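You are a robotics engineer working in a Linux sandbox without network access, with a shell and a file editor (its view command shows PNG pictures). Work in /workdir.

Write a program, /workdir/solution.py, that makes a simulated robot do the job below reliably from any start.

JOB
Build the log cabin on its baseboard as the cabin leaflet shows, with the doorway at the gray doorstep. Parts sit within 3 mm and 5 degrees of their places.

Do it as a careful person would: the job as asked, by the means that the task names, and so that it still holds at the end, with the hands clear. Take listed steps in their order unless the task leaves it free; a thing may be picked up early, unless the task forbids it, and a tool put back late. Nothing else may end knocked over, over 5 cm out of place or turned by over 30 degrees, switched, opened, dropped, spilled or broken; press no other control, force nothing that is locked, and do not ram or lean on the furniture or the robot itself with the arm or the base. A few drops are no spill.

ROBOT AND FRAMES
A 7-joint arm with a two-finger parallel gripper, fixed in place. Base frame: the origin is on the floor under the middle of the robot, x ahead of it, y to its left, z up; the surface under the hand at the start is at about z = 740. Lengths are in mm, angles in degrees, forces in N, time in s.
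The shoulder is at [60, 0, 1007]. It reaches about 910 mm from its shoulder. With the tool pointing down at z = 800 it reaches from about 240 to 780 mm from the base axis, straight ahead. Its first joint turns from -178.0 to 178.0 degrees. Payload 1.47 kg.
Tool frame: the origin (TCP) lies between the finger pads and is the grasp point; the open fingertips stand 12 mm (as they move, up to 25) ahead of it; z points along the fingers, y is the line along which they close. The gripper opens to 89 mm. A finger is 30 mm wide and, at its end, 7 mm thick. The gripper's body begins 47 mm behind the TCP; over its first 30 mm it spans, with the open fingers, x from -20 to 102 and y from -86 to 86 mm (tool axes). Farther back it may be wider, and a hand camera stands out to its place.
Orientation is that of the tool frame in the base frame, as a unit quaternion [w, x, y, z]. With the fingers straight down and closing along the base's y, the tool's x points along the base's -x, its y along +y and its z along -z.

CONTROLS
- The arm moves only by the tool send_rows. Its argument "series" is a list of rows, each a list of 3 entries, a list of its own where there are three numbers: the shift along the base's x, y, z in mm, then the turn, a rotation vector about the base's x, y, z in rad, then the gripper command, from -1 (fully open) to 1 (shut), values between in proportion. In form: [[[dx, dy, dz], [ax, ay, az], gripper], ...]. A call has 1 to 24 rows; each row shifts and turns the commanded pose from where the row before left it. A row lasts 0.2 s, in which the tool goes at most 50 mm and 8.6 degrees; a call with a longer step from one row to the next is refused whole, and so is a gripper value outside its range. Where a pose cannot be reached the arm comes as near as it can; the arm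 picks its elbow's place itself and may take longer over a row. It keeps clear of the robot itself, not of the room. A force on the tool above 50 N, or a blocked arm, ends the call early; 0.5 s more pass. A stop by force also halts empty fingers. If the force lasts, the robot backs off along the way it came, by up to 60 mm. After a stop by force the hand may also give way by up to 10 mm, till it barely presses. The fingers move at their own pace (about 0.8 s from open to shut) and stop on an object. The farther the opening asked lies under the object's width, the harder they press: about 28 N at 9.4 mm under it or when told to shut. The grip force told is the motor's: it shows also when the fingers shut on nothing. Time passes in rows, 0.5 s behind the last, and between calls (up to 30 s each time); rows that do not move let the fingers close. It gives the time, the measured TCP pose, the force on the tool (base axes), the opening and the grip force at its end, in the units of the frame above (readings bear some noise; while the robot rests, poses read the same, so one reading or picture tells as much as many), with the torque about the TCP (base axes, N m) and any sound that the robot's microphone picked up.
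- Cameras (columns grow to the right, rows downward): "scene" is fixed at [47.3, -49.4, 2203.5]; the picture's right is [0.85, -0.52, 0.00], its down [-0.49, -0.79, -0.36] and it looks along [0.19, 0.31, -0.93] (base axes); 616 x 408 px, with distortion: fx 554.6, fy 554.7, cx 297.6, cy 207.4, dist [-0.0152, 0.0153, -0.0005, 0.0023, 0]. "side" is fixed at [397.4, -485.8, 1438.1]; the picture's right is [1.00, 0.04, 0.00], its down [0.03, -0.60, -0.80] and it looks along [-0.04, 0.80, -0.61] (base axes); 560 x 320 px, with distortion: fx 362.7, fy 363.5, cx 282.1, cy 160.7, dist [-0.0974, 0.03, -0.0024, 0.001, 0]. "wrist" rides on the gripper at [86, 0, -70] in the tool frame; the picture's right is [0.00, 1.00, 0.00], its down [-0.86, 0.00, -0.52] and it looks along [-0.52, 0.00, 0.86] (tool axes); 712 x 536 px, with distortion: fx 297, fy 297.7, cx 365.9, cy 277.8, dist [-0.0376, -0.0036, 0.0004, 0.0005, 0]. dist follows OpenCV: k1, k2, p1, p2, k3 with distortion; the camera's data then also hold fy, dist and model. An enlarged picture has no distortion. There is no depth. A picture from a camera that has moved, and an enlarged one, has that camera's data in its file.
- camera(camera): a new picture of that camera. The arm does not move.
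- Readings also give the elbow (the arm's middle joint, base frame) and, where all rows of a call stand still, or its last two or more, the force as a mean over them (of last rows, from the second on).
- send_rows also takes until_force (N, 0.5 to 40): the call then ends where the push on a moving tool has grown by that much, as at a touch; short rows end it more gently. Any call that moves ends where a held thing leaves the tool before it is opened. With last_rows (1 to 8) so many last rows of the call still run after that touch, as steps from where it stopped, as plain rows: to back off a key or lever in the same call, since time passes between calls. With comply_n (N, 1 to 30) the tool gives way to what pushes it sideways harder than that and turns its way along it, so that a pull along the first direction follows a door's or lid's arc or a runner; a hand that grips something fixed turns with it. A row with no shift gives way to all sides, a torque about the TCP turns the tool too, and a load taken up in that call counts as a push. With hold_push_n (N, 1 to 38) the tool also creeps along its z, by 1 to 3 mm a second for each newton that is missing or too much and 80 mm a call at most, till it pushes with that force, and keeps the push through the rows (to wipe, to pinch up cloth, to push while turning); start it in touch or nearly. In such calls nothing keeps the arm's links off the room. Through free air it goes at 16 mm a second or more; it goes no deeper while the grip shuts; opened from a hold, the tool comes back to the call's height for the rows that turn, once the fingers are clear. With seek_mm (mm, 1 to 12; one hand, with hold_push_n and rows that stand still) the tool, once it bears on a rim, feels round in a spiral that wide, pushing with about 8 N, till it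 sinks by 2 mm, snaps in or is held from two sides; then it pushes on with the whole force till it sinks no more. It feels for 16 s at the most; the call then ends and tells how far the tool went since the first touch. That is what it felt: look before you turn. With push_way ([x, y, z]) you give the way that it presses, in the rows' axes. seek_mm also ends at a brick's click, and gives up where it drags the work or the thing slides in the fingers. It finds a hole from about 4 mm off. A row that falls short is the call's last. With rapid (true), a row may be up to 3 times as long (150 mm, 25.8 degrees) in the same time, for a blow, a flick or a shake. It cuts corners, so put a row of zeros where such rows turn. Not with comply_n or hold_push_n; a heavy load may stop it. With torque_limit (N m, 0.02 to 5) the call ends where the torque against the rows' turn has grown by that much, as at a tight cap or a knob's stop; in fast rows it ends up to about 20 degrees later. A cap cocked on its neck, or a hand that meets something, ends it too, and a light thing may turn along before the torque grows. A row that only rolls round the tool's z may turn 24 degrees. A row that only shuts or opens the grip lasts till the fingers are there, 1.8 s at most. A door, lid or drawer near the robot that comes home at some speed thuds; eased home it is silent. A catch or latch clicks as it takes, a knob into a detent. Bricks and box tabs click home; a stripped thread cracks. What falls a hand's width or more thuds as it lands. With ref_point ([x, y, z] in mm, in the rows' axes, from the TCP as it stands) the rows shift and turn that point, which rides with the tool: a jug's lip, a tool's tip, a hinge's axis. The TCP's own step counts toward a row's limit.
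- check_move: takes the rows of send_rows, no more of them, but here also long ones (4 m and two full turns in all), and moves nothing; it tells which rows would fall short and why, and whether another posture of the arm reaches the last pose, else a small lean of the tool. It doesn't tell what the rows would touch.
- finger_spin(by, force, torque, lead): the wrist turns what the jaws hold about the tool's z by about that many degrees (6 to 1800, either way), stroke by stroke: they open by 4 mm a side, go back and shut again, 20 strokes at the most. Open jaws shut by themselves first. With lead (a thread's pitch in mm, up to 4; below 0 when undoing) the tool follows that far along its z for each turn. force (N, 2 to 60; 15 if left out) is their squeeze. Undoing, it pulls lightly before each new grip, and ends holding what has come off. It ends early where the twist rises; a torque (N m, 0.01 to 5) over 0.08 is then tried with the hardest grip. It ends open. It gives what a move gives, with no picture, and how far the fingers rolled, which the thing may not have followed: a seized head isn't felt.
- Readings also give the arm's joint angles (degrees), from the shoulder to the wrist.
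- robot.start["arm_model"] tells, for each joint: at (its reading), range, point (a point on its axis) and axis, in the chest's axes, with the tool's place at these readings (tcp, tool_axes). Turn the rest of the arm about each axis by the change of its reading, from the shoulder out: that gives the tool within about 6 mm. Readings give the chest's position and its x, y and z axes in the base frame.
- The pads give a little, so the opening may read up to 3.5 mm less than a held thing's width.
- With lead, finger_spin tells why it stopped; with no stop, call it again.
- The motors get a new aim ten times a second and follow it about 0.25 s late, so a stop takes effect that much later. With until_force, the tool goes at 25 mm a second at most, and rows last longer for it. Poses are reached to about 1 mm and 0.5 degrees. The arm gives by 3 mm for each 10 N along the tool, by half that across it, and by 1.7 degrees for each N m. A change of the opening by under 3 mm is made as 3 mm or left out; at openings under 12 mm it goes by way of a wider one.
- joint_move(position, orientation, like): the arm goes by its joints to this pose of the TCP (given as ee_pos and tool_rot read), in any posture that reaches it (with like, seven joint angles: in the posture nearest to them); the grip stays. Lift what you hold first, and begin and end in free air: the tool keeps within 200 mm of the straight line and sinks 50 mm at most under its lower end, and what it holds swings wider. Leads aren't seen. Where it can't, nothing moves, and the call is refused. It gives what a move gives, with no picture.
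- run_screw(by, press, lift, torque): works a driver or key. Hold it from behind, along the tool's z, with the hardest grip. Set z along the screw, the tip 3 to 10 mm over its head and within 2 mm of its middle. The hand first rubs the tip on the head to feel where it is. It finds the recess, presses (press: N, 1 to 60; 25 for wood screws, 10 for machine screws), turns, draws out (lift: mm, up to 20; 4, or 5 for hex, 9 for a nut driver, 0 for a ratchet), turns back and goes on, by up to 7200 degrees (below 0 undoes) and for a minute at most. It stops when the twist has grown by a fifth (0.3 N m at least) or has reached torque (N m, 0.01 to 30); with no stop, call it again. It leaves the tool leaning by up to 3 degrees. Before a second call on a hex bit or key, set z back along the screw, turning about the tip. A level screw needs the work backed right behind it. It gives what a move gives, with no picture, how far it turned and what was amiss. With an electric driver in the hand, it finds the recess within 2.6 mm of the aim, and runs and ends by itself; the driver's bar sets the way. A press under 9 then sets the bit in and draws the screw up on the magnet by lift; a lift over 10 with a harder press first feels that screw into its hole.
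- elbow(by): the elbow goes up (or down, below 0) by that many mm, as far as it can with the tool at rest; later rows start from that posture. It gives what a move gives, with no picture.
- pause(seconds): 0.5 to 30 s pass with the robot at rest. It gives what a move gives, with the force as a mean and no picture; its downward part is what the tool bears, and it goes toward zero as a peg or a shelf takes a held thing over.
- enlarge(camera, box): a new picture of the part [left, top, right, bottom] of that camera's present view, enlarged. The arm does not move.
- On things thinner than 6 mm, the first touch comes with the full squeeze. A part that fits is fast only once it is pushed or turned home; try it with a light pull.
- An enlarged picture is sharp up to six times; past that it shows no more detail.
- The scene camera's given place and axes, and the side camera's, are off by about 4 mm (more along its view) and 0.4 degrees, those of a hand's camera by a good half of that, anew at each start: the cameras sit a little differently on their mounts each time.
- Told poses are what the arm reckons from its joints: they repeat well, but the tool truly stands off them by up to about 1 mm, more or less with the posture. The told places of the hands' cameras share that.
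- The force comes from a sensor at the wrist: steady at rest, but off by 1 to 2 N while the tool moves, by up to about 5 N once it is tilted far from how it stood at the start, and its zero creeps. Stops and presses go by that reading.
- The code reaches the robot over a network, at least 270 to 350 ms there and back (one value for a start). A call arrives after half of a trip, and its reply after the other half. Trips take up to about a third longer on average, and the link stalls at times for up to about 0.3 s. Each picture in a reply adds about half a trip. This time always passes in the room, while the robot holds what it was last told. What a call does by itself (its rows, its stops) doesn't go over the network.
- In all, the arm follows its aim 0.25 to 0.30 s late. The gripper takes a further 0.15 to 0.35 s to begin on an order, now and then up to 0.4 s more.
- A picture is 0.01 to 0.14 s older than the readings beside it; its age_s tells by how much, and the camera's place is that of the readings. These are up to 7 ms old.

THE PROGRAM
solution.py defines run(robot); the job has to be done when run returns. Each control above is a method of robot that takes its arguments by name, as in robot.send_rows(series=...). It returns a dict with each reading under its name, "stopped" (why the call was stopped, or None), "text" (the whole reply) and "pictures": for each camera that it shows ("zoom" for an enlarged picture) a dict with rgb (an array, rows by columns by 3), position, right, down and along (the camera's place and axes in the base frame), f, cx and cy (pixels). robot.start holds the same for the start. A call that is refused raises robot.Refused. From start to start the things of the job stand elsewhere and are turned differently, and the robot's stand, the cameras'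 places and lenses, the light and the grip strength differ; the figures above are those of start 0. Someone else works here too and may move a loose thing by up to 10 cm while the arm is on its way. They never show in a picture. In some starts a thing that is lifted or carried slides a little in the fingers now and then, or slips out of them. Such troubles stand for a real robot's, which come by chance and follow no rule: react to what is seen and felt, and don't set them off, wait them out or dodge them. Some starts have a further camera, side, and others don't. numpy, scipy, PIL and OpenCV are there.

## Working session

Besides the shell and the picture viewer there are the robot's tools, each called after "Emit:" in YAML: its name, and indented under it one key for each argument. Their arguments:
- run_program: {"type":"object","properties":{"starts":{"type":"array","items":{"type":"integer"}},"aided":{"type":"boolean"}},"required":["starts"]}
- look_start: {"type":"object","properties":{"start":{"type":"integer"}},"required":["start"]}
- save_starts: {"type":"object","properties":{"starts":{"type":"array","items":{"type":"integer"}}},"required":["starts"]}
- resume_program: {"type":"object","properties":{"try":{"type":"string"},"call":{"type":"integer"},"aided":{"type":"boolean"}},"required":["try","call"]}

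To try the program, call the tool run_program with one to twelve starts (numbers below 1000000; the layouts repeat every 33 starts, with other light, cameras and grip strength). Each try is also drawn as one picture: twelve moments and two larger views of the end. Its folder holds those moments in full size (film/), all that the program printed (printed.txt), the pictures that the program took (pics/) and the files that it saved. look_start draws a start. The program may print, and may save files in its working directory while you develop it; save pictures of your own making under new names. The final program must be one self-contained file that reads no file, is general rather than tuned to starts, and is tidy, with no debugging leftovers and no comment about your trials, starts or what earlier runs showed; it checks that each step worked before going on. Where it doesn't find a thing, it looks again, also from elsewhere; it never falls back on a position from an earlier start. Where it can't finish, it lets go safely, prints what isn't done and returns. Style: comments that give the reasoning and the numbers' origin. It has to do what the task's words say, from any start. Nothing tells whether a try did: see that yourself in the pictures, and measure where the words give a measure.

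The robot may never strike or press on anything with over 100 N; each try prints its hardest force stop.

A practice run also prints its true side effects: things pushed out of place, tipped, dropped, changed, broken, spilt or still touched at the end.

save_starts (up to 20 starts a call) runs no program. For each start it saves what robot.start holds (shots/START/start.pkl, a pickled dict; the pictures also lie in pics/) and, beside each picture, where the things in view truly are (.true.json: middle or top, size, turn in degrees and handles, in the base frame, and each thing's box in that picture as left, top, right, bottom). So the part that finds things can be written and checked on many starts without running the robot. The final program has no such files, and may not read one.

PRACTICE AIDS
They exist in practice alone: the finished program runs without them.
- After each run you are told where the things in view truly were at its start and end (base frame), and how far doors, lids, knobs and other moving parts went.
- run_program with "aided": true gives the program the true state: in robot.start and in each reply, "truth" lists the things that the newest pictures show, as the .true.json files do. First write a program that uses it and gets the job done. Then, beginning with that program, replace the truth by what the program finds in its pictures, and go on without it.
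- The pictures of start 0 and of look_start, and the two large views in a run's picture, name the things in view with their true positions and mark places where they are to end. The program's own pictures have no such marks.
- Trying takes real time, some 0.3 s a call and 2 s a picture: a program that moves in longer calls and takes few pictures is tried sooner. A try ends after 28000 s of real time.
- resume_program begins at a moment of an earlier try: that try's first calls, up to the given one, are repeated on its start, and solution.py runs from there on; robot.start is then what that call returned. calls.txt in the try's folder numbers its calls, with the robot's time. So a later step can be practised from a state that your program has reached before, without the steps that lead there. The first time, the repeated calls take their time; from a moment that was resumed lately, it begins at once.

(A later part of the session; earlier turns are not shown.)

```bash
cd /workdir; cat dev/30_vision.py
```

```text
# ---------------------------------------------------------------- pictures

# The hand's camera in the tool frame, as the robot's data give it.
EYE = frame(np.c_[[0, 1, 0], unit([-0.856, 0, -0.517]), unit([-0.517, 0, 0.856])],
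            [85.8, 0.0, -70.7])
# Paints as ranges of (ln R/G, ln B/G), which shading hardly changes: from the
# lit to the shaded look, read off pictures that were balanced on the baseboard.
PAINTS = {
    "log": ((0.40, -0.45), (0.70, -0.65)),
    "gable": ((0.26, -0.72), (0.56, -0.88)),
    "slat": ((-0.30, -0.18), (-0.90, -0.62)),
    "base": ((-0.26, -0.57), (-0.36, -0.85)),
    "step": ((-0.03, -0.03), (0.0, 0.0)),
    "board": ((0.06, -0.20), (0.13, -0.36)),
    "table": ((-0.20, 0.14), (-0.45, 0.32)),
}
TABLE_TINT = np.array([-0.25, 0.18])


def tint(rgb):
    """The 4 grey levels that are added keep the grain of dark pixels small."""
    logs = np.log(np.maximum(rgb, 0) + 4.0)
    return logs[..., [0, 2]] - logs[..., 1:2]


def likeness(paint, tints, spread=0.2):
    a, b = np.array(PAINTS[paint], np.float32)
    along = np.clip((tints - a) @ (b - a) / ((b - a) @ (b - a)), 0, 1)
    return np.exp(-((tints - a - along[..., None] * (b - a)) ** 2).sum(-1) / spread ** 2)


def colour_cast(views):
    """The table is the bluest thing in the room, which tells how a camera shifts all tints."""
    rgb = np.vstack([view.rgb[::3, ::3].reshape(-1, 3) for view in views])
    tints = tint(rgb[(rgb.max(1) > 60) & (rgb.max(1) < 250)])
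    blue = tints[:, 1] - tints[:, 0]
    return np.median(tints[blue > np.percentile(blue, 99) - 0.15], axis=0) - TABLE_TINT


def tip_ahead(opening):
    """The fingertips' lead over the TCP: on 55 mm links they swing from 12 (open) to 25 mm."""
    return math.sqrt(55.0 ** 2 - (opening / 2 - 9.0) ** 2) - 30.0


class View:
    """A picture without distortion, and the camera that took it."""

    def __init__(self, picture, opening=None, mount=np.eye(4), cast=np.zeros(2)):
        self.f, self.centre = picture["f"], np.array([picture["cx"], picture["cy"]])
        rgb = np.asarray(picture["rgb"], np.float32)
        self.known = np.ones(rgb.shape[:2], np.float32)
        if picture.get("dist") is not None:
            told = np.array([[self.f, 0, self.centre[0]], [0, picture["fy"], self.centre[1]],
                             [0, 0, 1]])
            ideal = told.copy()
            ideal[1, 1] = self.f
            rgb, self.known = (cv2.undistort(image, told, np.array(picture["dist"], float),
                                             None, ideal) for image in (rgb, self.known))
        self.rgb = cv2.GaussianBlur(rgb, (0, 0), 0.7)
        axes = Rotation.from_matrix(np.c_[picture["right"], picture["down"], picture["along"]])
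        self.told = frame(axes.as_matrix(), picture["position"])
        self.T = self.told @ mount
        self.cast = cast
        self.opening = opening     # None for a fixed camera

    @property
    def eye(self):
        return self.T[:3, 3]

    @property
    def tool(self):
        return self.told @ inv(EYE)

    def project(self, points):
        local = carry(inv(self.T), points)
        depth = local[..., 2].clip(1.0)
        return self.centre + self.f * local[..., :2] / depth[..., None], depth

    def sees(self, points, margin=4):
        """Which points lie in the picture and aren't behind the fingers."""
        pixels, depth = self.project(points)
        size = np.array(self.rgb.shape[1::-1])
        seen = (depth > 20) & ((pixels > margin) & (pixels < size - 1 - margin)).all(-1)
        if self.opening is not None:
            eye, local = carry(inv(self.tool), self.eye), carry(inv(self.tool), points)
            reach = np.minimum(1, (tip_ahead(self.opening) + 3 - eye[2])
                               / (local[..., 2] - eye[2]).clip(1e-3))
            seen &= eye[0] + reach * (local[..., 0] - eye[0]) > 20
        return seen

    def covered(self, bodies, spare=1.5):
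        """A mask of the pixels that the bodies take up, with some mm to spare."""
        mask = np.zeros(self.known.shape, np.uint8)
        for body in bodies:
            for corners in body.shape.corners:
                pixels, depth = self.project(carry(body.T, corners))
                if depth.min() > 20:
                    outline = cv2.convexHull(pixels.round().astype(np.int32))
                    cv2.fillConvexPoly(mask, outline, 1)
                    cv2.polylines(mask, [outline], True, 1, 1 + int(2 * spare * self.f / depth.min()))
        return mask

    def sample(self, pixels, image=None):
        return cv2.remap(self.rgb if image is None else image, pixels.astype(np.float32), None,
                         cv2.INTER_LINEAR, borderMode=cv2.BORDER_REPLICATE)


class Edges:
    """A body's visible edge points in a view, each with the picture's edges across it."""

    def __init__(self, body, view, others, reach):
        shape, R = body.shape, body.T[:3, :3]
        at, a, b = carry(body.T, shape.at), shape.side_a @ R.T, shape.side_b @ R.T
        sight = unit(at - view.eye)
        swap = ((a - b) * sight).sum(1) > 0
        a, b = np.where(swap[:, None], b, a), np.where(swap[:, None], a, b)
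        face_a, face_b = -(a * sight).sum(1), -(b * sight).sum(1)
        outline = (face_a > 0) & (face_b <= 0)
        # The light comes from above: a crease shows where its faces rise differently.
        crease = (face_b > 0.15) & ((a * b).sum(1) < 0.75) & (abs(a[:, 2] - b[:, 2]) > 0.4)
        keep = np.flatnonzero((outline | crease) & view.sees(at))
        for other in others:
            keep = keep[other.hits(view.eye, at[keep]) < 0]
        self.view, self.at, self.span = view, at[keep], shape.span[keep]
        self.count = len(keep)
        if not self.count:
            return
        a, b, sight, outline, face_a = a[keep], b[keep], sight[keep], outline[keep], face_a[keep]
        tangent = shape.tangent[keep] @ R.T
        self.span = self.span * np.linalg.norm(np.cross(tangent, sight), axis=1)
        # `across` is square to the edge and to the sight line, and leads away from face a.
        self.across = unit(np.cross(tangent, sight))
        over_a = np.cross(tangent, a)
        over_a *= -np.sign((over_a * b).sum(1, keepdims=True))
        self.across *= -np.sign((self.across * over_a).sum(1, keepdims=True) + 1e-9)
        paints = np.array(shape.paints)[shape.piece[keep]]
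        alike = ~outline
        for other in others:
            behind = other.hits(view.eye, self.at + self.across + 300 * sight)
            alike |= (behind >= 0) & (np.array(other.shape.paints)[behind] == paints)
        brighter = np.where(outline, 0, np.sign(a[:, 2] - b[:, 2]))
        shaded = outline & (a[:, 2] < 0.1) & (face_a > 0.12)
        self._search(reach, paints, alike, brighter, shaded)
        self.sure = ~alike
        # The foot of a steep face runs into its own shadow, so it is a poor measure.
        self.worth = self.span * np.where(shaded, 1.0 if body.aloft else 0.15, 1.0)

    def _search(self, reach, paints, alike, brighter, shaded):
        view = self.view
        pixels, depth = view.project(self.at)
        self.grain = depth / view.f                              # mm for a pixel
        pitch = max(np.median(self.grain), 0.2)
        way = view.project(self.at + pitch * self.across)[0] - pixels
        n = int(reach / pitch) + 6
        steps = np.arange(-n, n + 1)
        line = pixels[:, None] + steps[None, :, None] * way[:, None]
        aside = way[:, None, ::-1] * [1.5, -1.5]
        rgb = sum(view.sample(line + k * aside) for k in (-1, 0, 1)) / 3
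        rise = np.linalg.norm(rgb[:, 2:] - rgb[:, :-2], axis=2)
        before, peak, after = rise[:, 2:-4], rise[:, 3:-3], rise[:, 4:-2]
        self.offsets = pitch * (steps[4:-4] + np.clip(
            0.5 * (after - before) / np.maximum(2 * peak - before - after, 1e-3), -0.5, 0.5))
        inner = (rgb[:, 1:-7] + rgb[:, 2:-6]) / 2
        outer = (rgb[:, 6:-2] + rgb[:, 7:-1]) / 2
        contrast = np.linalg.norm(np.log((inner + 15) / (outer + 15)), axis=2)
        step_down = (inner - outer).sum(2) > 0
        dark = np.clip((48 - inner.max(2)) / 22, 0, 1)
        like_in, like_out = np.zeros((2,) + peak.shape)
        for paint in set(paints):
            rows = paints == paint
            like_in[rows] = likeness(paint, tint(inner[rows]) - view.cast)
            like_out[rows] = likeness(paint, tint(outer[rows]) - view.cast)
        # An outline has the part's paint inside and another outside. A steep
        # face may be nearly black, and is darker than the ground behind it.
        trust = np.where(shaded[:, None], np.maximum(like_in, dark) * np.where(step_down, 0.2, 1),
                         np.maximum(like_in, 0.25 * dark)) * (1 - 0.9 * like_out)
        order = np.where(brighter[:, None] == 0, 0.3, 0.6 * (step_down == (brighter[:, None] > 0)))
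        trust = np.where(alike[:, None], order * np.maximum(like_in, like_out), trust)
        self.weights = (trust * contrast ** 2 / (contrast ** 2 + 0.25 ** 2)
                        * ((peak > before) & (peak >= after) & (peak > 3)))

    def pull(self, moved, width):
        """Mean offset and weight of the picture's edges near points that have `moved` across."""
        width = np.maximum(width, 0.7 * self.grain)[:, None]
        gaps = self.offsets - moved[:, None]
        near = self.weights * np.exp(-0.5 * (gaps / width) ** 2)
        total = near.sum(1)
        return (near * gaps).sum(1) / (total + 1e-9), total / (total + 0.15)


def fit(bodies, views, slack, others=(), reach=(6, 3, 1.5), about=None, mount_slack=None):
    """Moves the bodies as one until their edges lie on the pictures' edges.

    slack: how far (mm and degrees, in the frame `about`) they are expected to be off.
    With mount_slack the camera's seat on the hand is fitted too, and returned.
    Sets each body's match.
    """
    about = bodies[0].T.copy() if about is None else about
    starts, seats = [b.T for b in bodies], [v.T for v in views]
    everything = list(bodies) + [b for b in others if b not in bodies
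                                 and any(b.near(own, 40) for own in bodies)]
    stiffness = np.r_[slack, np.full(6, 1e-6) if mount_slack is None else mount_slack] ** -2.0
    change = np.zeros(12)
    for limit in reach:
        seen = [(b, Edges(b, v, everything, limit)) for b in bodies for v in views]
        seen = [(b, e) for b, e in seen if e.count]
        here = about @ untwist(change[:6])
        slopes = [np.c_[_slopes(e, here), -_slopes(e, e.view.T)] for _, e in seen]
        step = np.zeros(12)
        for width in limit * np.array([0.6, 0.45, 0.35, 0.25, 0.18, 0.18]):
            normal, side = np.diag(stiffness), -stiffness * (change + step)
            for (_, e), slope in zip(seen, slopes):
                gap, weight = e.pull(slope @ step, width)
                # Neighbouring points err alike: 8 mm of edge count as one measurement.
                weight = weight * e.worth / 8 / (0.15 ** 2 + (0.4 * e.grain) ** 2)
                normal, side = normal + (slope.T * weight) @ slope, side + slope.T @ (weight * gap)
            step += np.linalg.solve(normal, side)
        change += step
        for body, start in zip(bodies, starts):
            body.T = about @ untwist(change[:6]) @ inv(about) @ start
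        for view, seat in zip(views, seats):
            view.T = seat @ untwist(change[6:])
    for body in bodies:
        found, total = 0.0, 15.0   # a scrap of outline proves little
        for (owner, e), slope in zip(seen, slopes):
            if owner is body:
                found += (e.pull(slope @ step, 0.4)[1] * e.span)[e.sure].sum()
                total += e.span[e.sure].sum()
        body.match = found / total
    return untwist(change[6:])


def fit_along(body, views, slack, others, about):
    """Fits a part that may have slid far along itself, which its long edges wouldn't show."""
    start, tries = body.T, []
    for slide in (0, -7, 7, -14, 14, -21, 21, -28, 28):
        body.T = start @ shift(x=slide)
        fit([body], views, slack, others, (5, 2.5, 1.2), about)
        tries.append((body.match - 0.001 * abs(slide), body.T))
    body.match, body.T = max(tries, key=lambda pair: pair[0])


def _slopes(edges, T):
    """How far each point moves across its edge for 1 mm or 1 degree of a twist in frame T."""
    moment = np.radians(np.cross(edges.at - T[:3, 3], edges.across))
    return np.c_[edges.across @ T[:3, :3], moment @ T[:3, :3]]
```

```bash
cd /workdir; cat dev/35_world.py
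```

```text
# ---------------------------------------------------------------- the table and what lies on it

TABLE = np.array([1280.0, 596.0])  # its sides, measured in the pictures
TABLE_Z = 740.0                    # as the task tells it; a touch makes it exact later
LEAFLET_LEAN = 30.0                # the leaflets lean back by 33 degrees or more
WOOD = ("log", "gable")
SLIDING = [4, 4, 0.01, 0.01, 0.01, 3]      # the slack of a thing that only slides on the ground


def disc(cells):
    return cv2.getStructuringElement(cv2.MORPH_ELLIPSE, (int(cells) | 1,) * 2)


def blobs(mask, least):
    """The connected parts of a mask that have at least so many cells, largest first."""
    count, labels, stats, _ = cv2.connectedComponentsWithStats(mask.astype(np.uint8))
    order = sorted(range(1, count), key=lambda k: -stats[k, cv2.CC_STAT_AREA])
    return [labels == k for k in order if stats[k, cv2.CC_STAT_AREA] >= least]


class Grid:
    """A level raster of points around the origin of T, on which pictures are laid flat."""

    def __init__(self, T, half_x, half_y, cell):
        x, y = np.meshgrid(np.arange(-half_x, half_x, cell), np.arange(-half_y, half_y, cell))
        self.T, self.cell = T, cell
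        self.points = carry(T, np.stack([x, y, 0 * x], -1))

    def share(self, views, paints, hiding=(), spread=0.2):
        """How much each cell looks like one of the paints: a mean of the views, NaN if unseen."""
        total, count = np.zeros((2,) + self.points.shape[:2])
        for view in views:
            pixels = view.project(self.points)[0]
            seen = view.sees(self.points) & (view.sample(pixels, view.covered(hiding)) == 0)
            rgb = view.sample(pixels)[seen]
            tints = tint(rgb) - view.cast
            total[seen] += np.max([likeness(paint, tints, spread) for paint in paints], axis=0)
            count[seen] += 1
        return total / np.where(count > 0, count, np.nan)

    def footprint(self, bodies, spare=0.0):
        mask = np.zeros(self.points.shape[:2], np.uint8)
        back = inv(self.T)
        for body in bodies:
            cells = (carry(back, body.points) - carry(back, self.points[0, 0]))[:, :2] / self.cell
            cv2.fillConvexPoly(mask, cv2.convexHull(cells.round().astype(np.int32)), 1)
        return cv2.dilate(mask, disc(2 * spare / self.cell)) > 0

    def rectangles(self, inside, around, sides, yaws):
        """Scores and frames, best first, of rectangles with much of one map in and one round them."""
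        inner = (sides / self.cell).round().astype(int)
        outer, size = inner + 8, inside.shape[::-1]
        best, best_yaw = np.zeros((2,) + inside.shape)
        for yaw in yaws:
            M = cv2.getRotationMatrix2D(np.array(size) / 2, yaw, 1)
            sums = [cv2.boxFilter(cv2.warpAffine(image, M, size), -1, tuple(window),
                                  normalize=False, borderType=cv2.BORDER_CONSTANT)
                    for image, window in ((inside, inner), (around, outer), (around, inner))]
            score = sums[0] / inner.prod() + (sums[1] - sums[2]) / (outer.prod() - inner.prod())
            score = cv2.warpAffine(score, M, size, flags=cv2.WARP_INVERSE_MAP)
            best, best_yaw = np.maximum(best, score), np.where(score > best, yaw, best_yaw)
        while True:
            cell = np.unravel_index(best.argmax(), best.shape)
            yield best[cell], shift(*self.points[cell]) @ turn(z=heading(self.T[:3, 0]) + best_yaw[cell])
            best[np.linalg.norm(self.points - self.points[cell], axis=2) < min(sides) - 10] = 0


def find_table(views):
    """The table's frame (x to the right, y away from the robot), or None."""
    grid = Grid(shift(z=TABLE_Z), 1400, 1400, 6.0)
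    blue = (grid.share(views, ["table"], spread=0.14) > 0.8).astype(np.uint8)
    patches = blobs(cv2.morphologyEx(blue, cv2.MORPH_OPEN, disc(5)), 250)
    if not patches:
        return None
    cells = grid.points[np.any(patches, axis=0)]
    # The leaflets hide much of the back. The front edge is where most blue cells line up foremost.
    yaws = bearing(cells.mean(0)) + np.arange(-60, 60, 0.25)
    depths = np.array([cells @ level(yaw) for yaw in yaws])
    depths -= np.percentile(depths, 0.1, axis=1, keepdims=True)
    T = turn(z=yaws[np.clip(15 - depths, 0, 10).sum(1).argmax()] - 90)
    low, high = np.percentile(carry(inv(T), cells), [0.1, 99.9], axis=0)
    if (high - low)[0] < 0.7 * TABLE[0] or (high - low)[1] > 1.2 * TABLE[1]:
        return None
    return T @ shift((low[0] + high[0]) / 2, low[1] - 3 + TABLE[1] / 2, TABLE_Z)


def find_base(views, table):
    grid = Grid(table @ shift(z=BASE_H), *TABLE / 2, 3.0)
    green = np.nan_to_num(grid.share(views, ["base"]))
    slab = SHAPES["base"].corners[0]
    T = next(grid.rectangles(green, -green, np.ptp(slab, axis=0)[:2], np.arange(0.0, 180.0, 2.0)))[1]
    tries = [Body("base", T @ turn(z=yaw) @ shift(y=-slab[:, 1].mean())) for yaw in (0, 180)]
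    for body in tries:
        fit([body], views, [6, 6, 4, 0.1, 0.1, 3], reach=(8, 4, 2))
    best = max(tries, key=lambda body: body.match)
    return best if best.match > 0.4 else None


def lying_poses(kind):
    """The ways in which a part can rest, with x along it, on ground at z = 0."""
    if kind == "slat":
        return [shift(z=SLAT_H / 2), shift(z=SLAT_H / 2 + RAIL_H)]
    if kind == "gable":
        # It stands, lies flat, or leans on something.
        return [shift(z=LOG_H / 2)] + [shift(y=-side * 4, z=z) @ turn(x=-side * tilt) for side in
                                       (-1, 1) for z, tilt in ((GABLE_W / 2, 90), (18, 60))]
    poses = [shift(z=LOG_H / 2), shift(z=LOG_W / 2) @ turn(x=90)]
    return poses + [turn(z=180) @ T for T in poses] if kind == "door" else poses


def best_bars(share, cell, kinds):
    """For each kind, the score, cell and angle of the bar that fits best into a map."""
    size = int(np.hypot(*share.shape)) + 2
    found = {kind: (-1.0,) for kind in kinds}
    for angle in np.arange(0.0, 180.0, 3.0):
        M = cv2.getRotationMatrix2D((share.shape[1] / 2, share.shape[0] / 2), angle, 1)
        M[:, 2] += (size - np.array(share.shape[::-1])) / 2
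        turned = cv2.warpAffine(share.astype(np.float32), M, (size, size))

        def mean(length, width, along=0.0, across=0.0):
            window = int(length / cell) | 1, int(width / cell) | 1
            blurred = cv2.blur(turned, window, borderType=cv2.BORDER_CONSTANT)
            return np.roll(blurred, (round(across / cell), round(along / cell)), (0, 1))

        for kind in kinds:
            length, width = (SHAPES[kind].high - SHAPES[kind].low)[:2]
            # The bar is full, also near both its ends, and the paint stops at its ends and sides.
            inside = np.minimum(*(mean(14, width - 4, s * (length / 2 - 9)) for s in (-1, 1)))
            beyond = np.maximum(*(mean(6, width - 4, s * (length / 2 + 8)) for s in (-1, 1)))
            beside = sum(mean(length, 4, 0, s * (width / 2 + 7)) for s in (-1, 1))
            score = 0.6 * mean(length - 4, width - 2) + 0.4 * inside - 0.35 * beyond - 0.15 * beside
            spot = np.unravel_index(score.argmax(), score.shape)
            if score[spot] > found[kind][0]:
                found[kind] = score[spot], cv2.invertAffineTransform(M) @ [*spot[::-1], 1], angle
    return found


class World:
    """What is known of the things on the table."""

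    def __init__(self, views, table, base):
        self.table, self.base = table.copy(), base
        self.table[2, 3] = base.T[2, 3] - BASE_H
        self.placed, self.loose = [], []
        grid = Grid(self.table @ shift(z=4), *TABLE / 2 - 12, 3.0)
        self.boards = self._find_boards(views, grid)
        self.lumps = self._find_lumps(views, grid)

    def _find_boards(self, views, grid):
        """A board is a pale rectangle of known size with the table's blue round it."""
        pale = np.nan_to_num(grid.share(views, ("board", "slat") + WOOD, spread=0.15))
        blue = np.nan_to_num(grid.share(views, ["table"]))
        boards = []
        for score, T in grid.rectangles(pale - blue, blue, np.ptp(SHAPES["board"].points, axis=0)[:2],
                                        np.arange(-20.0, 20.1, 2.0)):
            if score < 0.8:
                return boards
            boards.append(Body("board", shift(z=-4) @ T))
            fit(boards[-1:], views, SLIDING, [self.base], reach=(8, 4, 2))

    def _find_lumps(self, views, grid):
        """Whatever else hides the table: the leaflets and the cloth. They get a leaflet's slope."""
        other = (grid.share(views, ["table"], spread=0.14) < 0.15) & (grid.share(views, WOOD) < 0.4)
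        other = (other & ~grid.footprint(self.boards + [self.base], 12)).astype(np.uint8)
        # Shadows are thin and go; the brown prints on a leaflet are holes and get filled.
        other = cv2.morphologyEx(other, cv2.MORPH_OPEN, disc(3))
        for patch in blobs(other, 3000 / grid.cell ** 2):
            outlines = cv2.findContours(patch.astype(np.uint8), cv2.RETR_EXTERNAL,
                                        cv2.CHAIN_APPROX_SIMPLE)[0]
            cv2.drawContours(other, outlines, -1, 1, cv2.FILLED)
        other = cv2.morphologyEx(other, cv2.MORPH_CLOSE, disc(5))
        other = cv2.dilate(cv2.morphologyEx(other, cv2.MORPH_OPEN, disc(7)), disc(3))
        lumps = []
        for patch in blobs(other, 3000 / grid.cell ** 2):
            cells = carry(inv(self.table), grid.points[patch])[:, :2].astype(np.float32)
            rim = cv2.approxPolyDP(cv2.convexHull(cells), 4.0, True)[:, 0]
            if len(rim) > 2:
                corners = [(x, y + z * math.tan(math.radians(LEAFLET_LEAN)), z)
                           for x, y in rim for z in (0, 300)]
                lumps.append(Body("lump", self.table, Shape([("table", corners)])))
        return lumps

    @property
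    def cabin(self):
        return [self.base] + self.placed

    @property
    def things(self):
        return self.boards + self.cabin + self.loose

    def ground(self, points):
        """The height of the table, a board or the baseboard under each point."""
        heights = np.full(len(points), self.table[2, 3])
        for body in self.boards + [self.base]:
            slab = body.shape.corners[0]
            local = carry(inv(body.T), points)[:, :2]
            over = ((local > slab.min(0)[:2]) & (local < slab.max(0)[:2])).all(1)
            heights[over] = body.T[2, 3] + slab[:, 2].max()
        return heights

    def clearance(self, points, skip=(), enough=15.0):
        """The least distance of the points from the table and all that is on it, up to `enough`."""
        low, high = points.min(0), points.max(0)
        least = min(enough, low[2] - self.table[2, 3])
        for body in self.things + self.lumps:
            corners = body.points
            near = ((points > corners.min(0) - least) & (points < corners.max(0) + least)).all(1) \
                if (low < corners.max(0) + least).all() and (high > corners.min(0) - least).all() else []
            if body not in skip and np.any(near):
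                least = min(least, body.distance(points[near]).min())
            if least < 0:
                break
        return least

    def has_room(self, points, gap, but):
        """Are the points that far from all but the ground and that one part?"""
        return all(body.distance(points).min() > gap for body in self.cabin + self.loose + self.lumps
                   if body is not but and body.distance(points[:1])[0] < 250)

    def discover(self, views, middle=None):
        """Adds the unknown parts that the views show, on the whole table or around a point."""
        # The pictures agree best at the height of the parts' tops.
        grid = Grid(self.table @ shift(z=16), *TABLE / 2 + 30, 2.0) if middle is None else \
            Grid(shift(*middle[:2], self.table[2, 3] + 16), 160, 160, 2.0)
        new = []
        for kinds, paints in ((("slat",), ("slat",)), (("long", "end", "door", "gable"), WOOD)):
            share = np.nan_to_num(grid.share(views, paints, self.placed + self.loose))
            share[grid.footprint(self.loose + self.placed, 3) | self._off_limits(grid)] = 0
            done = np.zeros(share.shape, bool)
            while True:
                patches = blobs((share > 0.45) & ~done, 450 / grid.cell ** 2)
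                if not patches:
                    break
                body = self._explain(views, grid, share, patches[0], kinds)
                if body and self._admit(body):
                    new.append(body)
                    share[grid.footprint([body], 4)] = 0
                else:
                    done |= patches[0]
        return [body for body in new if body in self.loose]

    def _admit(self, body):
        """Adds the part, unless it lies inside one that shows more of its outline."""
        inside = [other for other in self.loose + self.placed if other.near(body, 0)
                  and min(other.distance(carry(body.T, body.shape.at[::4])).min(),
                          body.distance(carry(other.T, other.shape.at[::4])).min()) < -3]
        if any(other in self.placed or other.match * other.size[0] > body.match * body.size[0]
               for other in inside):
            return False
        self.loose = [other for other in self.loose if other not in inside] + [body]
        return True

    def _off_limits(self, grid):
        """Cells with prints or sills, which have the parts' colours."""
        flat = grid.points.copy()
        flat[..., 2] = self.table[2, 3] + 20
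        local = carry(inv(self.base.T), flat)
        sills = (abs(local[..., 0]) < 100) & (abs(abs(local[..., 1]) - BAY_Y) < 12)
        away = (abs(carry(inv(self.table), flat)[..., :2]) > TABLE / 2 + [-18, 60]).any(-1)
        return np.any([sills, away] + [lump.distance(flat) < 0 for lump in self.lumps], axis=0)

    def _explain(self, views, grid, share, patch, kinds):
        """The part that best explains a patch of paint, or None."""
        rows, columns = np.nonzero(patch)
        top, left = max(rows.min() - 10, 0), max(columns.min() - 10, 0)
        near = share * (cv2.dilate(patch.astype(np.uint8), disc(12 / grid.cell)) > 0)
        bars = best_bars(near[top:rows.max() + 10, left:columns.max() + 10], grid.cell, kinds)
        good = max(0.25, max(bar[0] for bar in bars.values()) - 0.15)
        tries = []
        for kind, (score, cell, angle) in bars.items():
            if score < good:
                continue
            middle = grid.points[0, 0] + grid.T[:3, :2] @ (grid.cell * (cell + [left, top]))
            bar = shift(*middle[:2]) @ turn(z=heading(grid.T[:3, 0]) + angle)
            half = SHAPES[kind].high[0] - 5
            ends = self.ground(carry(bar, [[-half, 0, 0], [0, 0, 0], [half, 0, 0]]))
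            if ends[1] < ends.max():                           # it leans over a board's edge
                bar = bar @ shift(z=ends[::2].mean()) @ turn(
                    y=math.degrees((ends[0] - ends[2]) / (2 * half)))
            else:
                bar = bar @ shift(z=ends[1])
            close = [view for view in views if view.sees(bar[:3, 3], 20)]
            for pose in lying_poses(kind):
                body = Body(kind, bar @ pose)
                self.refit(body, close, reach=(8, 4, 2))
                tries.append((body.match + 0.3 * score, body))
        best = max(tries, key=lambda item: item[0], default=(0, None))[1]
        return best if best and best.match > 0.4 else None

    def refit(self, body, views, reach=(4, 2, 1.5)):
        """Fits a part's pose. One that lies almost flat on the ground is then put exactly so."""
        roll = {"gable": 15, "slat": 3}.get(body.kind, 0.3)   # a log's roll hardly shows
        fit([body], views, [5, 5, 5, roll, 6, 6], self.cabin + self.loose, reach)
        lying = body.T @ body.resting
        flat = shift(*lying[:3, 3]) @ turn(z=heading(lying[:3, 0])) @ inv(body.resting)
        points = carry(flat, body.shape.points)
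        under = self.ground(body.middle[None])[0]
        if lying[2, 2] < 0.99 or abs(lying[2, 0]) > 0.06 or self.ground(points).max() > under:
            return
        for height in (under, under + RAIL_H) if body.kind == "slat" else (under,):
            if abs(points[:, 2].min() - height) < 4:
                body.T = shift(z=height - points[:, 2].min()) @ flat
                fit([body], views, SLIDING, self.cabin + self.loose, reach[-2:], shift(*body.middle))

    def revise(self, views, middle):
        """Checks the parts that the views show in full, and adds new ones around a point."""
        for board in self.boards:
            fit([board], views, [1, 1, 0.01, 0.01, 0.01, 0.2], self.cabin + self.loose, (3, 1.5))
        for body in list(self.loose):
            showing = [view for view in views if view.sees(body.points).all()]
            if len(showing) > 1:
                self.refit(body, showing)
                if body.match < 0.4:
                    self.loose.remove(body)
        return self.discover(views, middle)
```

```bash
cd /workdir; cat dev/40_arm.py dev/50_scout.py
```

```text
# ---------------------------------------------------------------- the arm

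SHOULDER = np.array([60.0, 0.0, 1007.0])
FULL_OPEN = 89.0


def upright_hand(yaw):
    """The tool's axes with the fingers straight down and the camera toward `yaw`."""
    return turn(z=yaw) @ turn(x=180)


def bearing(point):
    return heading(point - SHOULDER)


def radius(point):
    return float(np.hypot(*(point - SHOULDER)[:2]))


def stance(T, wrist=None):
    """A tool pose as x, y, z, yaw and lean (a level rotation vector), to be blended linearly.

    The yaw is unwrapped as the last joint needs it, whose zero has the camera
    pointing away from the robot. That joint's reading settles the doubtful half turn.
    """
    axis = np.cross(-UP, T[:3, 2])
    lean = unit(axis) * angle_between(-UP, T[:3, 2])
    ahead = bearing(T[:3, 3]) - (0.0 if wrist is None else wrist)
    yaw = ahead + wrap(heading((turn(*-lean) @ T)[:3, 0]) - ahead)
    return np.r_[T[:3, 3], yaw, lean[:2]]


def posed(s):
    return shift(*s[:3]) @ turn(s[4], s[5]) @ upright_hand(s[3])


def strain(T):
    """How awkward a tool pose is: 0 when easy, 1 at the arm's limits."""
    # The link lengths are those of the arm's model: the wrist lies 247 mm behind the TCP and
    # 76 mm to the robot's side, and the stretched arm takes it 649 mm from the shoulder.
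    way = T[:3, 2]
    out = T[:3, 3] - 247.0 * way - SHOULDER
    span = np.linalg.norm(out - 76.0 * unit(out - way * (out @ way)))
    wrist = abs(stance(T)[3] - bearing(T[:3, 3]))
    return max(0.0, (span - 590.0) / 52.0, (250.0 - span) / 110.0,
               (250.0 - radius(T[:3, 3])) / 100.0, (wrist - 110.0) / 55.0)


def shell(x0, x1, y0, y1, z0, z1, step):
    """Points on the faces of a box."""
    lines = [np.linspace(a, b, math.ceil(abs(b - a) / step) + 1)
             for a, b in ((x0, x1), (y0, y1), (z0, z1))]
    points = np.stack(np.meshgrid(*lines), -1).reshape(-1, 3)
    return points[((points == [x0, y0, z0]) | (points == [x1, y1, z1])).any(1)]


@functools.lru_cache(None)
def hand_points(opening):
    """Points on the hand in the tool frame. All but the fingers have 5 mm to spare."""
    tip, half = tip_ahead(opening), opening / 2
    # A finger is 7 mm thick at its end and 32 mm at its joint, 60 mm farther back.
    fingers = [(x, side * (half + share * (7 + 0.42 * back)), tip - back)
               for x in (-15, -7.5, 0, 7.5, 15) for side in (-1, 1) for share in (0, 0.5, 1)
               for back in (0, 2.5, 5, 8, 12, 16, 21, 28, 36, 44)]
    return np.vstack([fingers,
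                      shell(-25, 25, -half - 46, half + 46, -90, tip - 50, 12),     # linkage
                      shell(-43, 43, -62, 62, -150, -77, 16),                       # housing
                      shell(60, 107, -28, 28, -150, -50, 14),                       # camera
                      shell(-67, 55, -55, 55, -310, -95, 28)])                      # wrist


class Arm:
    """Moves the tool along straight, eased legs and keeps the newest readings."""

    def __init__(self, robot):
        self.robot, self.readings = robot, robot.start
        self.asked = FULL_OPEN
        # The pose readings are biased against the told place of the hand's camera.
        # Everything is measured by that camera, so its pictures set the bias.
        self.bias = np.zeros(6)
        # Rows add up on the commanded pose, which the tool misses by some 0.3 mm at random.
        self.aim = self.pose
        self.agree_with(View(robot.start["pictures"]["wrist"]), 1.0)

    @property
    def pose(self):
        w, x, y, z = self.readings["tool_rot"]
        axes = turn(*self.bias[3:])[:3, :3] @ Rotation.from_quat([x, y, z, w]).as_matrix()
        return frame(axes, self.readings["ee_pos"] + self.bias[:3])

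    @property
    def opening(self):
        return self.readings["opening"]

    @property
    def stance(self):
        return stance(self.aim, self.readings["joint angles"][6])

    def agree_with(self, view, share=0.15):
        before = self.pose
        self.bias += share * np.r_[(view.tool - before)[:3, 3], twist(view.tool @ inv(before))[3:]]
        self.aim = self.pose @ inv(before) @ self.aim

    def _rows(self, poses):
        grip = float(np.clip(1 - 2 * self.asked / FULL_OPEN, -1, 1))
        return [[(b[:3, 3] - a[:3, 3]).tolist(),
                 Rotation.from_matrix(b[:3, :3] @ a[:3, :3].T).as_rotvec().tolist(), grip]
                for a, b in zip([self.aim] + poses, poses)]

    def send(self, poses, **options):
        """Goes through the poses, one for each row. Returns why it was stopped, or None."""
        for first in range(0, len(poses), 24):
            batch = poses[first:first + 24]
            self.readings = self.robot.send_rows(series=self._rows(batch), **options)
            self.aim = batch[-1]
            if self.readings["stopped"]:
                self.aim = self.pose
                return self.readings["stopped"]
        for _ in range(4):
            if np.linalg.norm((self.pose - self.aim)[:3, 3]) < 4:
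                return None
            self.readings = self.robot.pause(seconds=0.5)      # the arm lags on fast swings
        self.aim = self.pose
        return "the arm fell short"

    def path(self, goals, step=48.0, swing=8.0):
        """Poses for rows of at most `step` mm and `swing` degrees, slower near each goal."""
        poses, a = [], self.stance
        for goal in goals:
            b = stance(goal)
            rows = max(np.linalg.norm((b - a)[:3]) / step,
                       np.linalg.norm((b - a)[3:]) * 1.05 / swing)
            count = math.ceil(rows + 1.2) if rows > 0.3 else 1
            pace = np.minimum(1.0, np.minimum(np.arange(count), np.arange(count)[::-1]) * 0.6 + 0.4)
            poses += [posed(a + (b - a) * share) for share in pace.cumsum() / pace.sum()]
            a = b
        return poses

    def move(self, *goals, step=48.0, swing=8.0, **options):
        return self.send(self.path(goals, step, swing), **options)

    def settle(self):
        """Waits in free air till the tool is at rest, and learns where rows really lead."""
        for _ in range(5):
            before = self.pose
            self.readings = self.robot.pause(seconds=0.5)
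            if np.linalg.norm(twist(inv(before) @ self.pose)) < 0.6:
                break
        self.aim = blend(self.aim, self.pose, 0.2)

    def can_reach(self, *goals):
        poses = self.path(goals)
        rows = self._rows(poses[::-math.ceil(len(poses) / 24)][::-1])
        return "would fall short" not in self.robot.check_move(series=rows)

    def grip(self, opening):
        self.asked = opening
        self.send([self.aim])


# ---------------------------------------------------------------- getting about and looking

SIGHT = unit([-0.19, 0.0, 0.98])   # the middle of what the hand's camera sees past the fingers
HIGH = 1040.0                      # with the tool this high, nothing on the table is in the way


class Trouble(Exception):
    """A step didn't work out. The message says how."""


def aimed(target, distance, yaw, sight):
    """The tool pose from which the hand's camera sees the target along that sight line."""
    T = upright_hand(yaw)
    now = T[:3, :3] @ SIGHT
    T = turn(*unit(np.cross(now, sight)) * angle_between(now, sight)) @ T
    return shift(*target - distance * sight - carry(T, EYE[:3, 3])) @ T


def vantages(target, distance, yaw, sight):
    """Reachable tool poses for seeing the target, from the wished one to ever less alike."""
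    changes = itertools.product((0, -30, 30, -60, 60), range(0, 61, 10), range(0, 360, 30),
                                (0, 50, 100, 170, 250))
    for swing, tilt, way, more in sorted(changes, key=lambda c: abs(c[0]) / 3 + c[1] + c[3] / 5):
        line = turn(*tilt * level(way))[:3, :3] @ sight
        if line[2] < -0.55 and (tilt or not way):
            T = aimed(target, distance + more, yaw + swing, line)
            if strain(T) < 0.85:
                yield T


def eased(T):
    """The pose, drawn in toward the robot or out from it as far as the arm's reach asks."""
    way = level(bearing(T[:3, 3]))
    poses = [shift(*gap * way) @ T for gap in sorted(range(-200, 201, 20), key=abs)]
    return min(poses, key=lambda pose: round(max(0.8, strain(pose)), 2))


class Scout:
    """Moves the hand about the table without touching anything, and keeps the map of it."""

    def __init__(self, robot):
        self.robot, self.arm = robot, Arm(robot)
        self.lens = View(robot.start["pictures"]["wrist"])
        self.mount, self.cast = np.eye(4), np.zeros(2)
        self.world = None
        self.held, self.hold = None, None      # the part in the hand, and its pose in the tool frame

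    def room(self, T, opening=None, skip=(), enough=15.0):
        """How far the hand, with what it holds, stays from everything when the tool is at T."""
        points = hand_points(round(self.arm.opening if opening is None else opening))
        if self.held:
            points = np.vstack([points, carry(self.hold, self.held.shape.at[::4])])
        return self.world.clearance(carry(T, points), skip, enough)

    def travel(self, goal):
        """Goes to the goal on the lowest free way: up, across and down."""
        start = self.arm.aim
        if self.world is None:
            return self.go(shift(z=max(0.0, HIGH - start[2, 3])) @ start, goal)
        margin = min(self.room(start), self.room(goal)) - 2
        ease = max(0.97, strain(start), strain(goal)) + 0.02
        middle = posed((self.arm.stance + stance(goal)) / 2)
        ways = [[goal]]
        for height in np.arange(min(start[2, 3], goal[2, 3]), HIGH + 100, 25.0):
            a, b, c = (eased(shift(z=max(0.0, height - T[2, 3])) @ T) for T in (start, middle, goal))
            ways += [[a, c, goal], [a, b, c, goal]]
        for way in ways:
            poses = self.arm.path(way, step=15.0, swing=6.0)
            if all(strain(T) < ease for T in poses) and all(self.room(T) > margin for T in poses):
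                return self.go(*way)
        raise Trouble("there is no free way for the hand")

    def go(self, *goals, **options):
        stop = self.arm.move(*goals, **options)
        if stop:
            raise Trouble(stop)

    def shot(self, points):
        """An enlarged picture of the points and their surroundings from where the hand is."""
        self.arm.settle()
        self.lens.T = self.arm.pose @ EYE
        pixels = self.lens.project(points)[0]
        # Outside these bounds the picture shows only the hand or is blurred by the lens.
        low = np.clip(pixels.min(0), [60, 0], [560, 280])
        high = np.clip(pixels.max(0), low + 100, [660, 380])
        picture = self.robot.enlarge(camera="wrist", box=[int(c) for c in (*low, *high)])
        view = View(picture["pictures"]["zoom"], self.arm.opening, self.mount, self.cast)
        self.arm.agree_with(view)
        return view

    def look(self, target, span, distance, yaw, sight):
        """A picture of all within `span` of the target, from as near the wished place as may be."""
        for T in vantages(target, distance, yaw, sight):
            if self.room(T, enough=25.0) >= 25.0 if self.world else T[2, 3] >= HIGH:
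                self.travel(T)
                return self.shot(target + [span * level(angle) for angle in range(0, 360, 30)])
        raise Trouble("there is no place to look from")

    def look_across(self, body, spare=45.0):
        """Two pictures of a part, 20 degrees to either side of it, which gives its height."""
        across = 0.36 * level(heading(body.T[:3, 0]) + 90)
        across *= np.sign(across @ (body.middle - self.arm.pose[:3, 3]) + 1e-6)
        length = body.size[0]
        return [self.look(body.middle, length / 2 + spare, 170 + 0.6 * length,
                          bearing(body.middle), unit(side * across - UP)) for side in (1, -1)]

    def find_table(self):
        """Finds the table with the fixed camera; if that fails, the hand's camera looks round."""
        scene = View(self.robot.camera(camera="scene")["pictures"]["scene"])
        scene.cast = colour_cast([scene])
        table, views = find_table([scene]), []
        here = self.arm.pose[:3, 3]
        for swing, tilt in itertools.product((-100, -50, 0, 50, 100), (20, 55)):
            if table is None:
                yaw = bearing(here) + swing
                self.travel(eased(shift(*here[:2], HIGH + 100) @ turn(*tilt * level(yaw - 90))
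                                  @ upright_hand(yaw)))
                self.arm.settle()
                views.append(View(self.robot.camera(camera="wrist")["pictures"]["wrist"], FULL_OPEN))
        if views:
            table = find_table(self.balance(views))
        if table is None:
            raise Trouble("the table isn't to be seen")
        return table

    def balance(self, views):
        self.cast = colour_cast(views)
        for view in views:
            view.cast = self.cast
        return views

    def survey(self, table):
        """Pictures of the table's front part in two rows, which overlap by half."""
        side = np.sign(carry(inv(table), self.arm.pose[:3, 3])[0] + 1e-6)
        spots = [(side * way * u, depth - TABLE[1] / 2, 10.0)
                 for way, depth in ((1, 110), (-1, 300)) for u in (460, 230, 0, -230, -460)]
        return [self.look(spot, 270.0, 400.0, heading(table[:3, 1]), -UP)
                for spot in carry(table, spots)]

    def map_table(self):
        """Makes the map, and calibrates the hand's camera on the baseboard."""
        table = self.find_table()
        views = self.balance(self.survey(table))
        table = next(T for T in (find_table(views), table) if T is not None)
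        base = find_base(views, table)
        if base is None:
            raise Trouble("the baseboard isn't to be seen")
        self.world = World(views, table, base)
        self.world.discover(views)
        # Seen from all round, the baseboard tells how the camera sits on the hand,
        # except for how high; a touch between the sills supplies that.
        ahead = heading(table[:3, 1])
        for swing, tilt, way in ((0, 25, 180), (0, 20, 0), (75, 22, 150), (75, 12, -90),
                                 (-75, 12, 90), (-75, 22, 210)):
            sight = -unit(UP + math.tan(math.radians(tilt)) * level(ahead + way))
            views.append(self.look(base.T[:3, 3], 170.0, 270.0, ahead + swing, sight))
        fit([base], views, [4, 4, 4, 0.1, 0.1, 1], self.world.loose)
        base.T[2, 3] = self.feel(base.T)
        self.mount = fit([base], views, [4, 4, 0.2, 0.1, 0.1, 1], self.world.loose, (4, 2, 1.5),
                         mount_slack=[3, 3, 3, 0.4, 0.4, 0.4])
        self.world = World(views, table, base)
        self.world.discover(views)

    def feel(self, spot):
        """The height at which the shut fingers touch down on a level spot."""
        self.arm.grip(0.0)
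        T = min((spot @ shift(z=tip_ahead(0)) @ upright_hand(yaw) for yaw in (0, 180)), key=strain)
        self.travel(shift(z=40) @ T)
        self.go(shift(z=14) @ T)
        touched = self.arm.move(shift(z=-10) @ T, step=2.0, until_force=3.5)
        height = self.arm.pose[2, 3] - tip_ahead(0)
        self.go(shift(z=50) @ T)
        if not touched:
            raise Trouble("the fingers didn't meet the baseboard")
        return height

    def examine(self, body):
        """Looks at a loose part closely and tells anew what lies there; None if it is gone."""
        views = self.look_across(body)
        self.world.loose.remove(body)
        found = self.world.revise(views, body.middle)
        return next((new for new in found if new.kind == body.kind
                     and np.linalg.norm(new.middle - body.middle) < 25), None)
```

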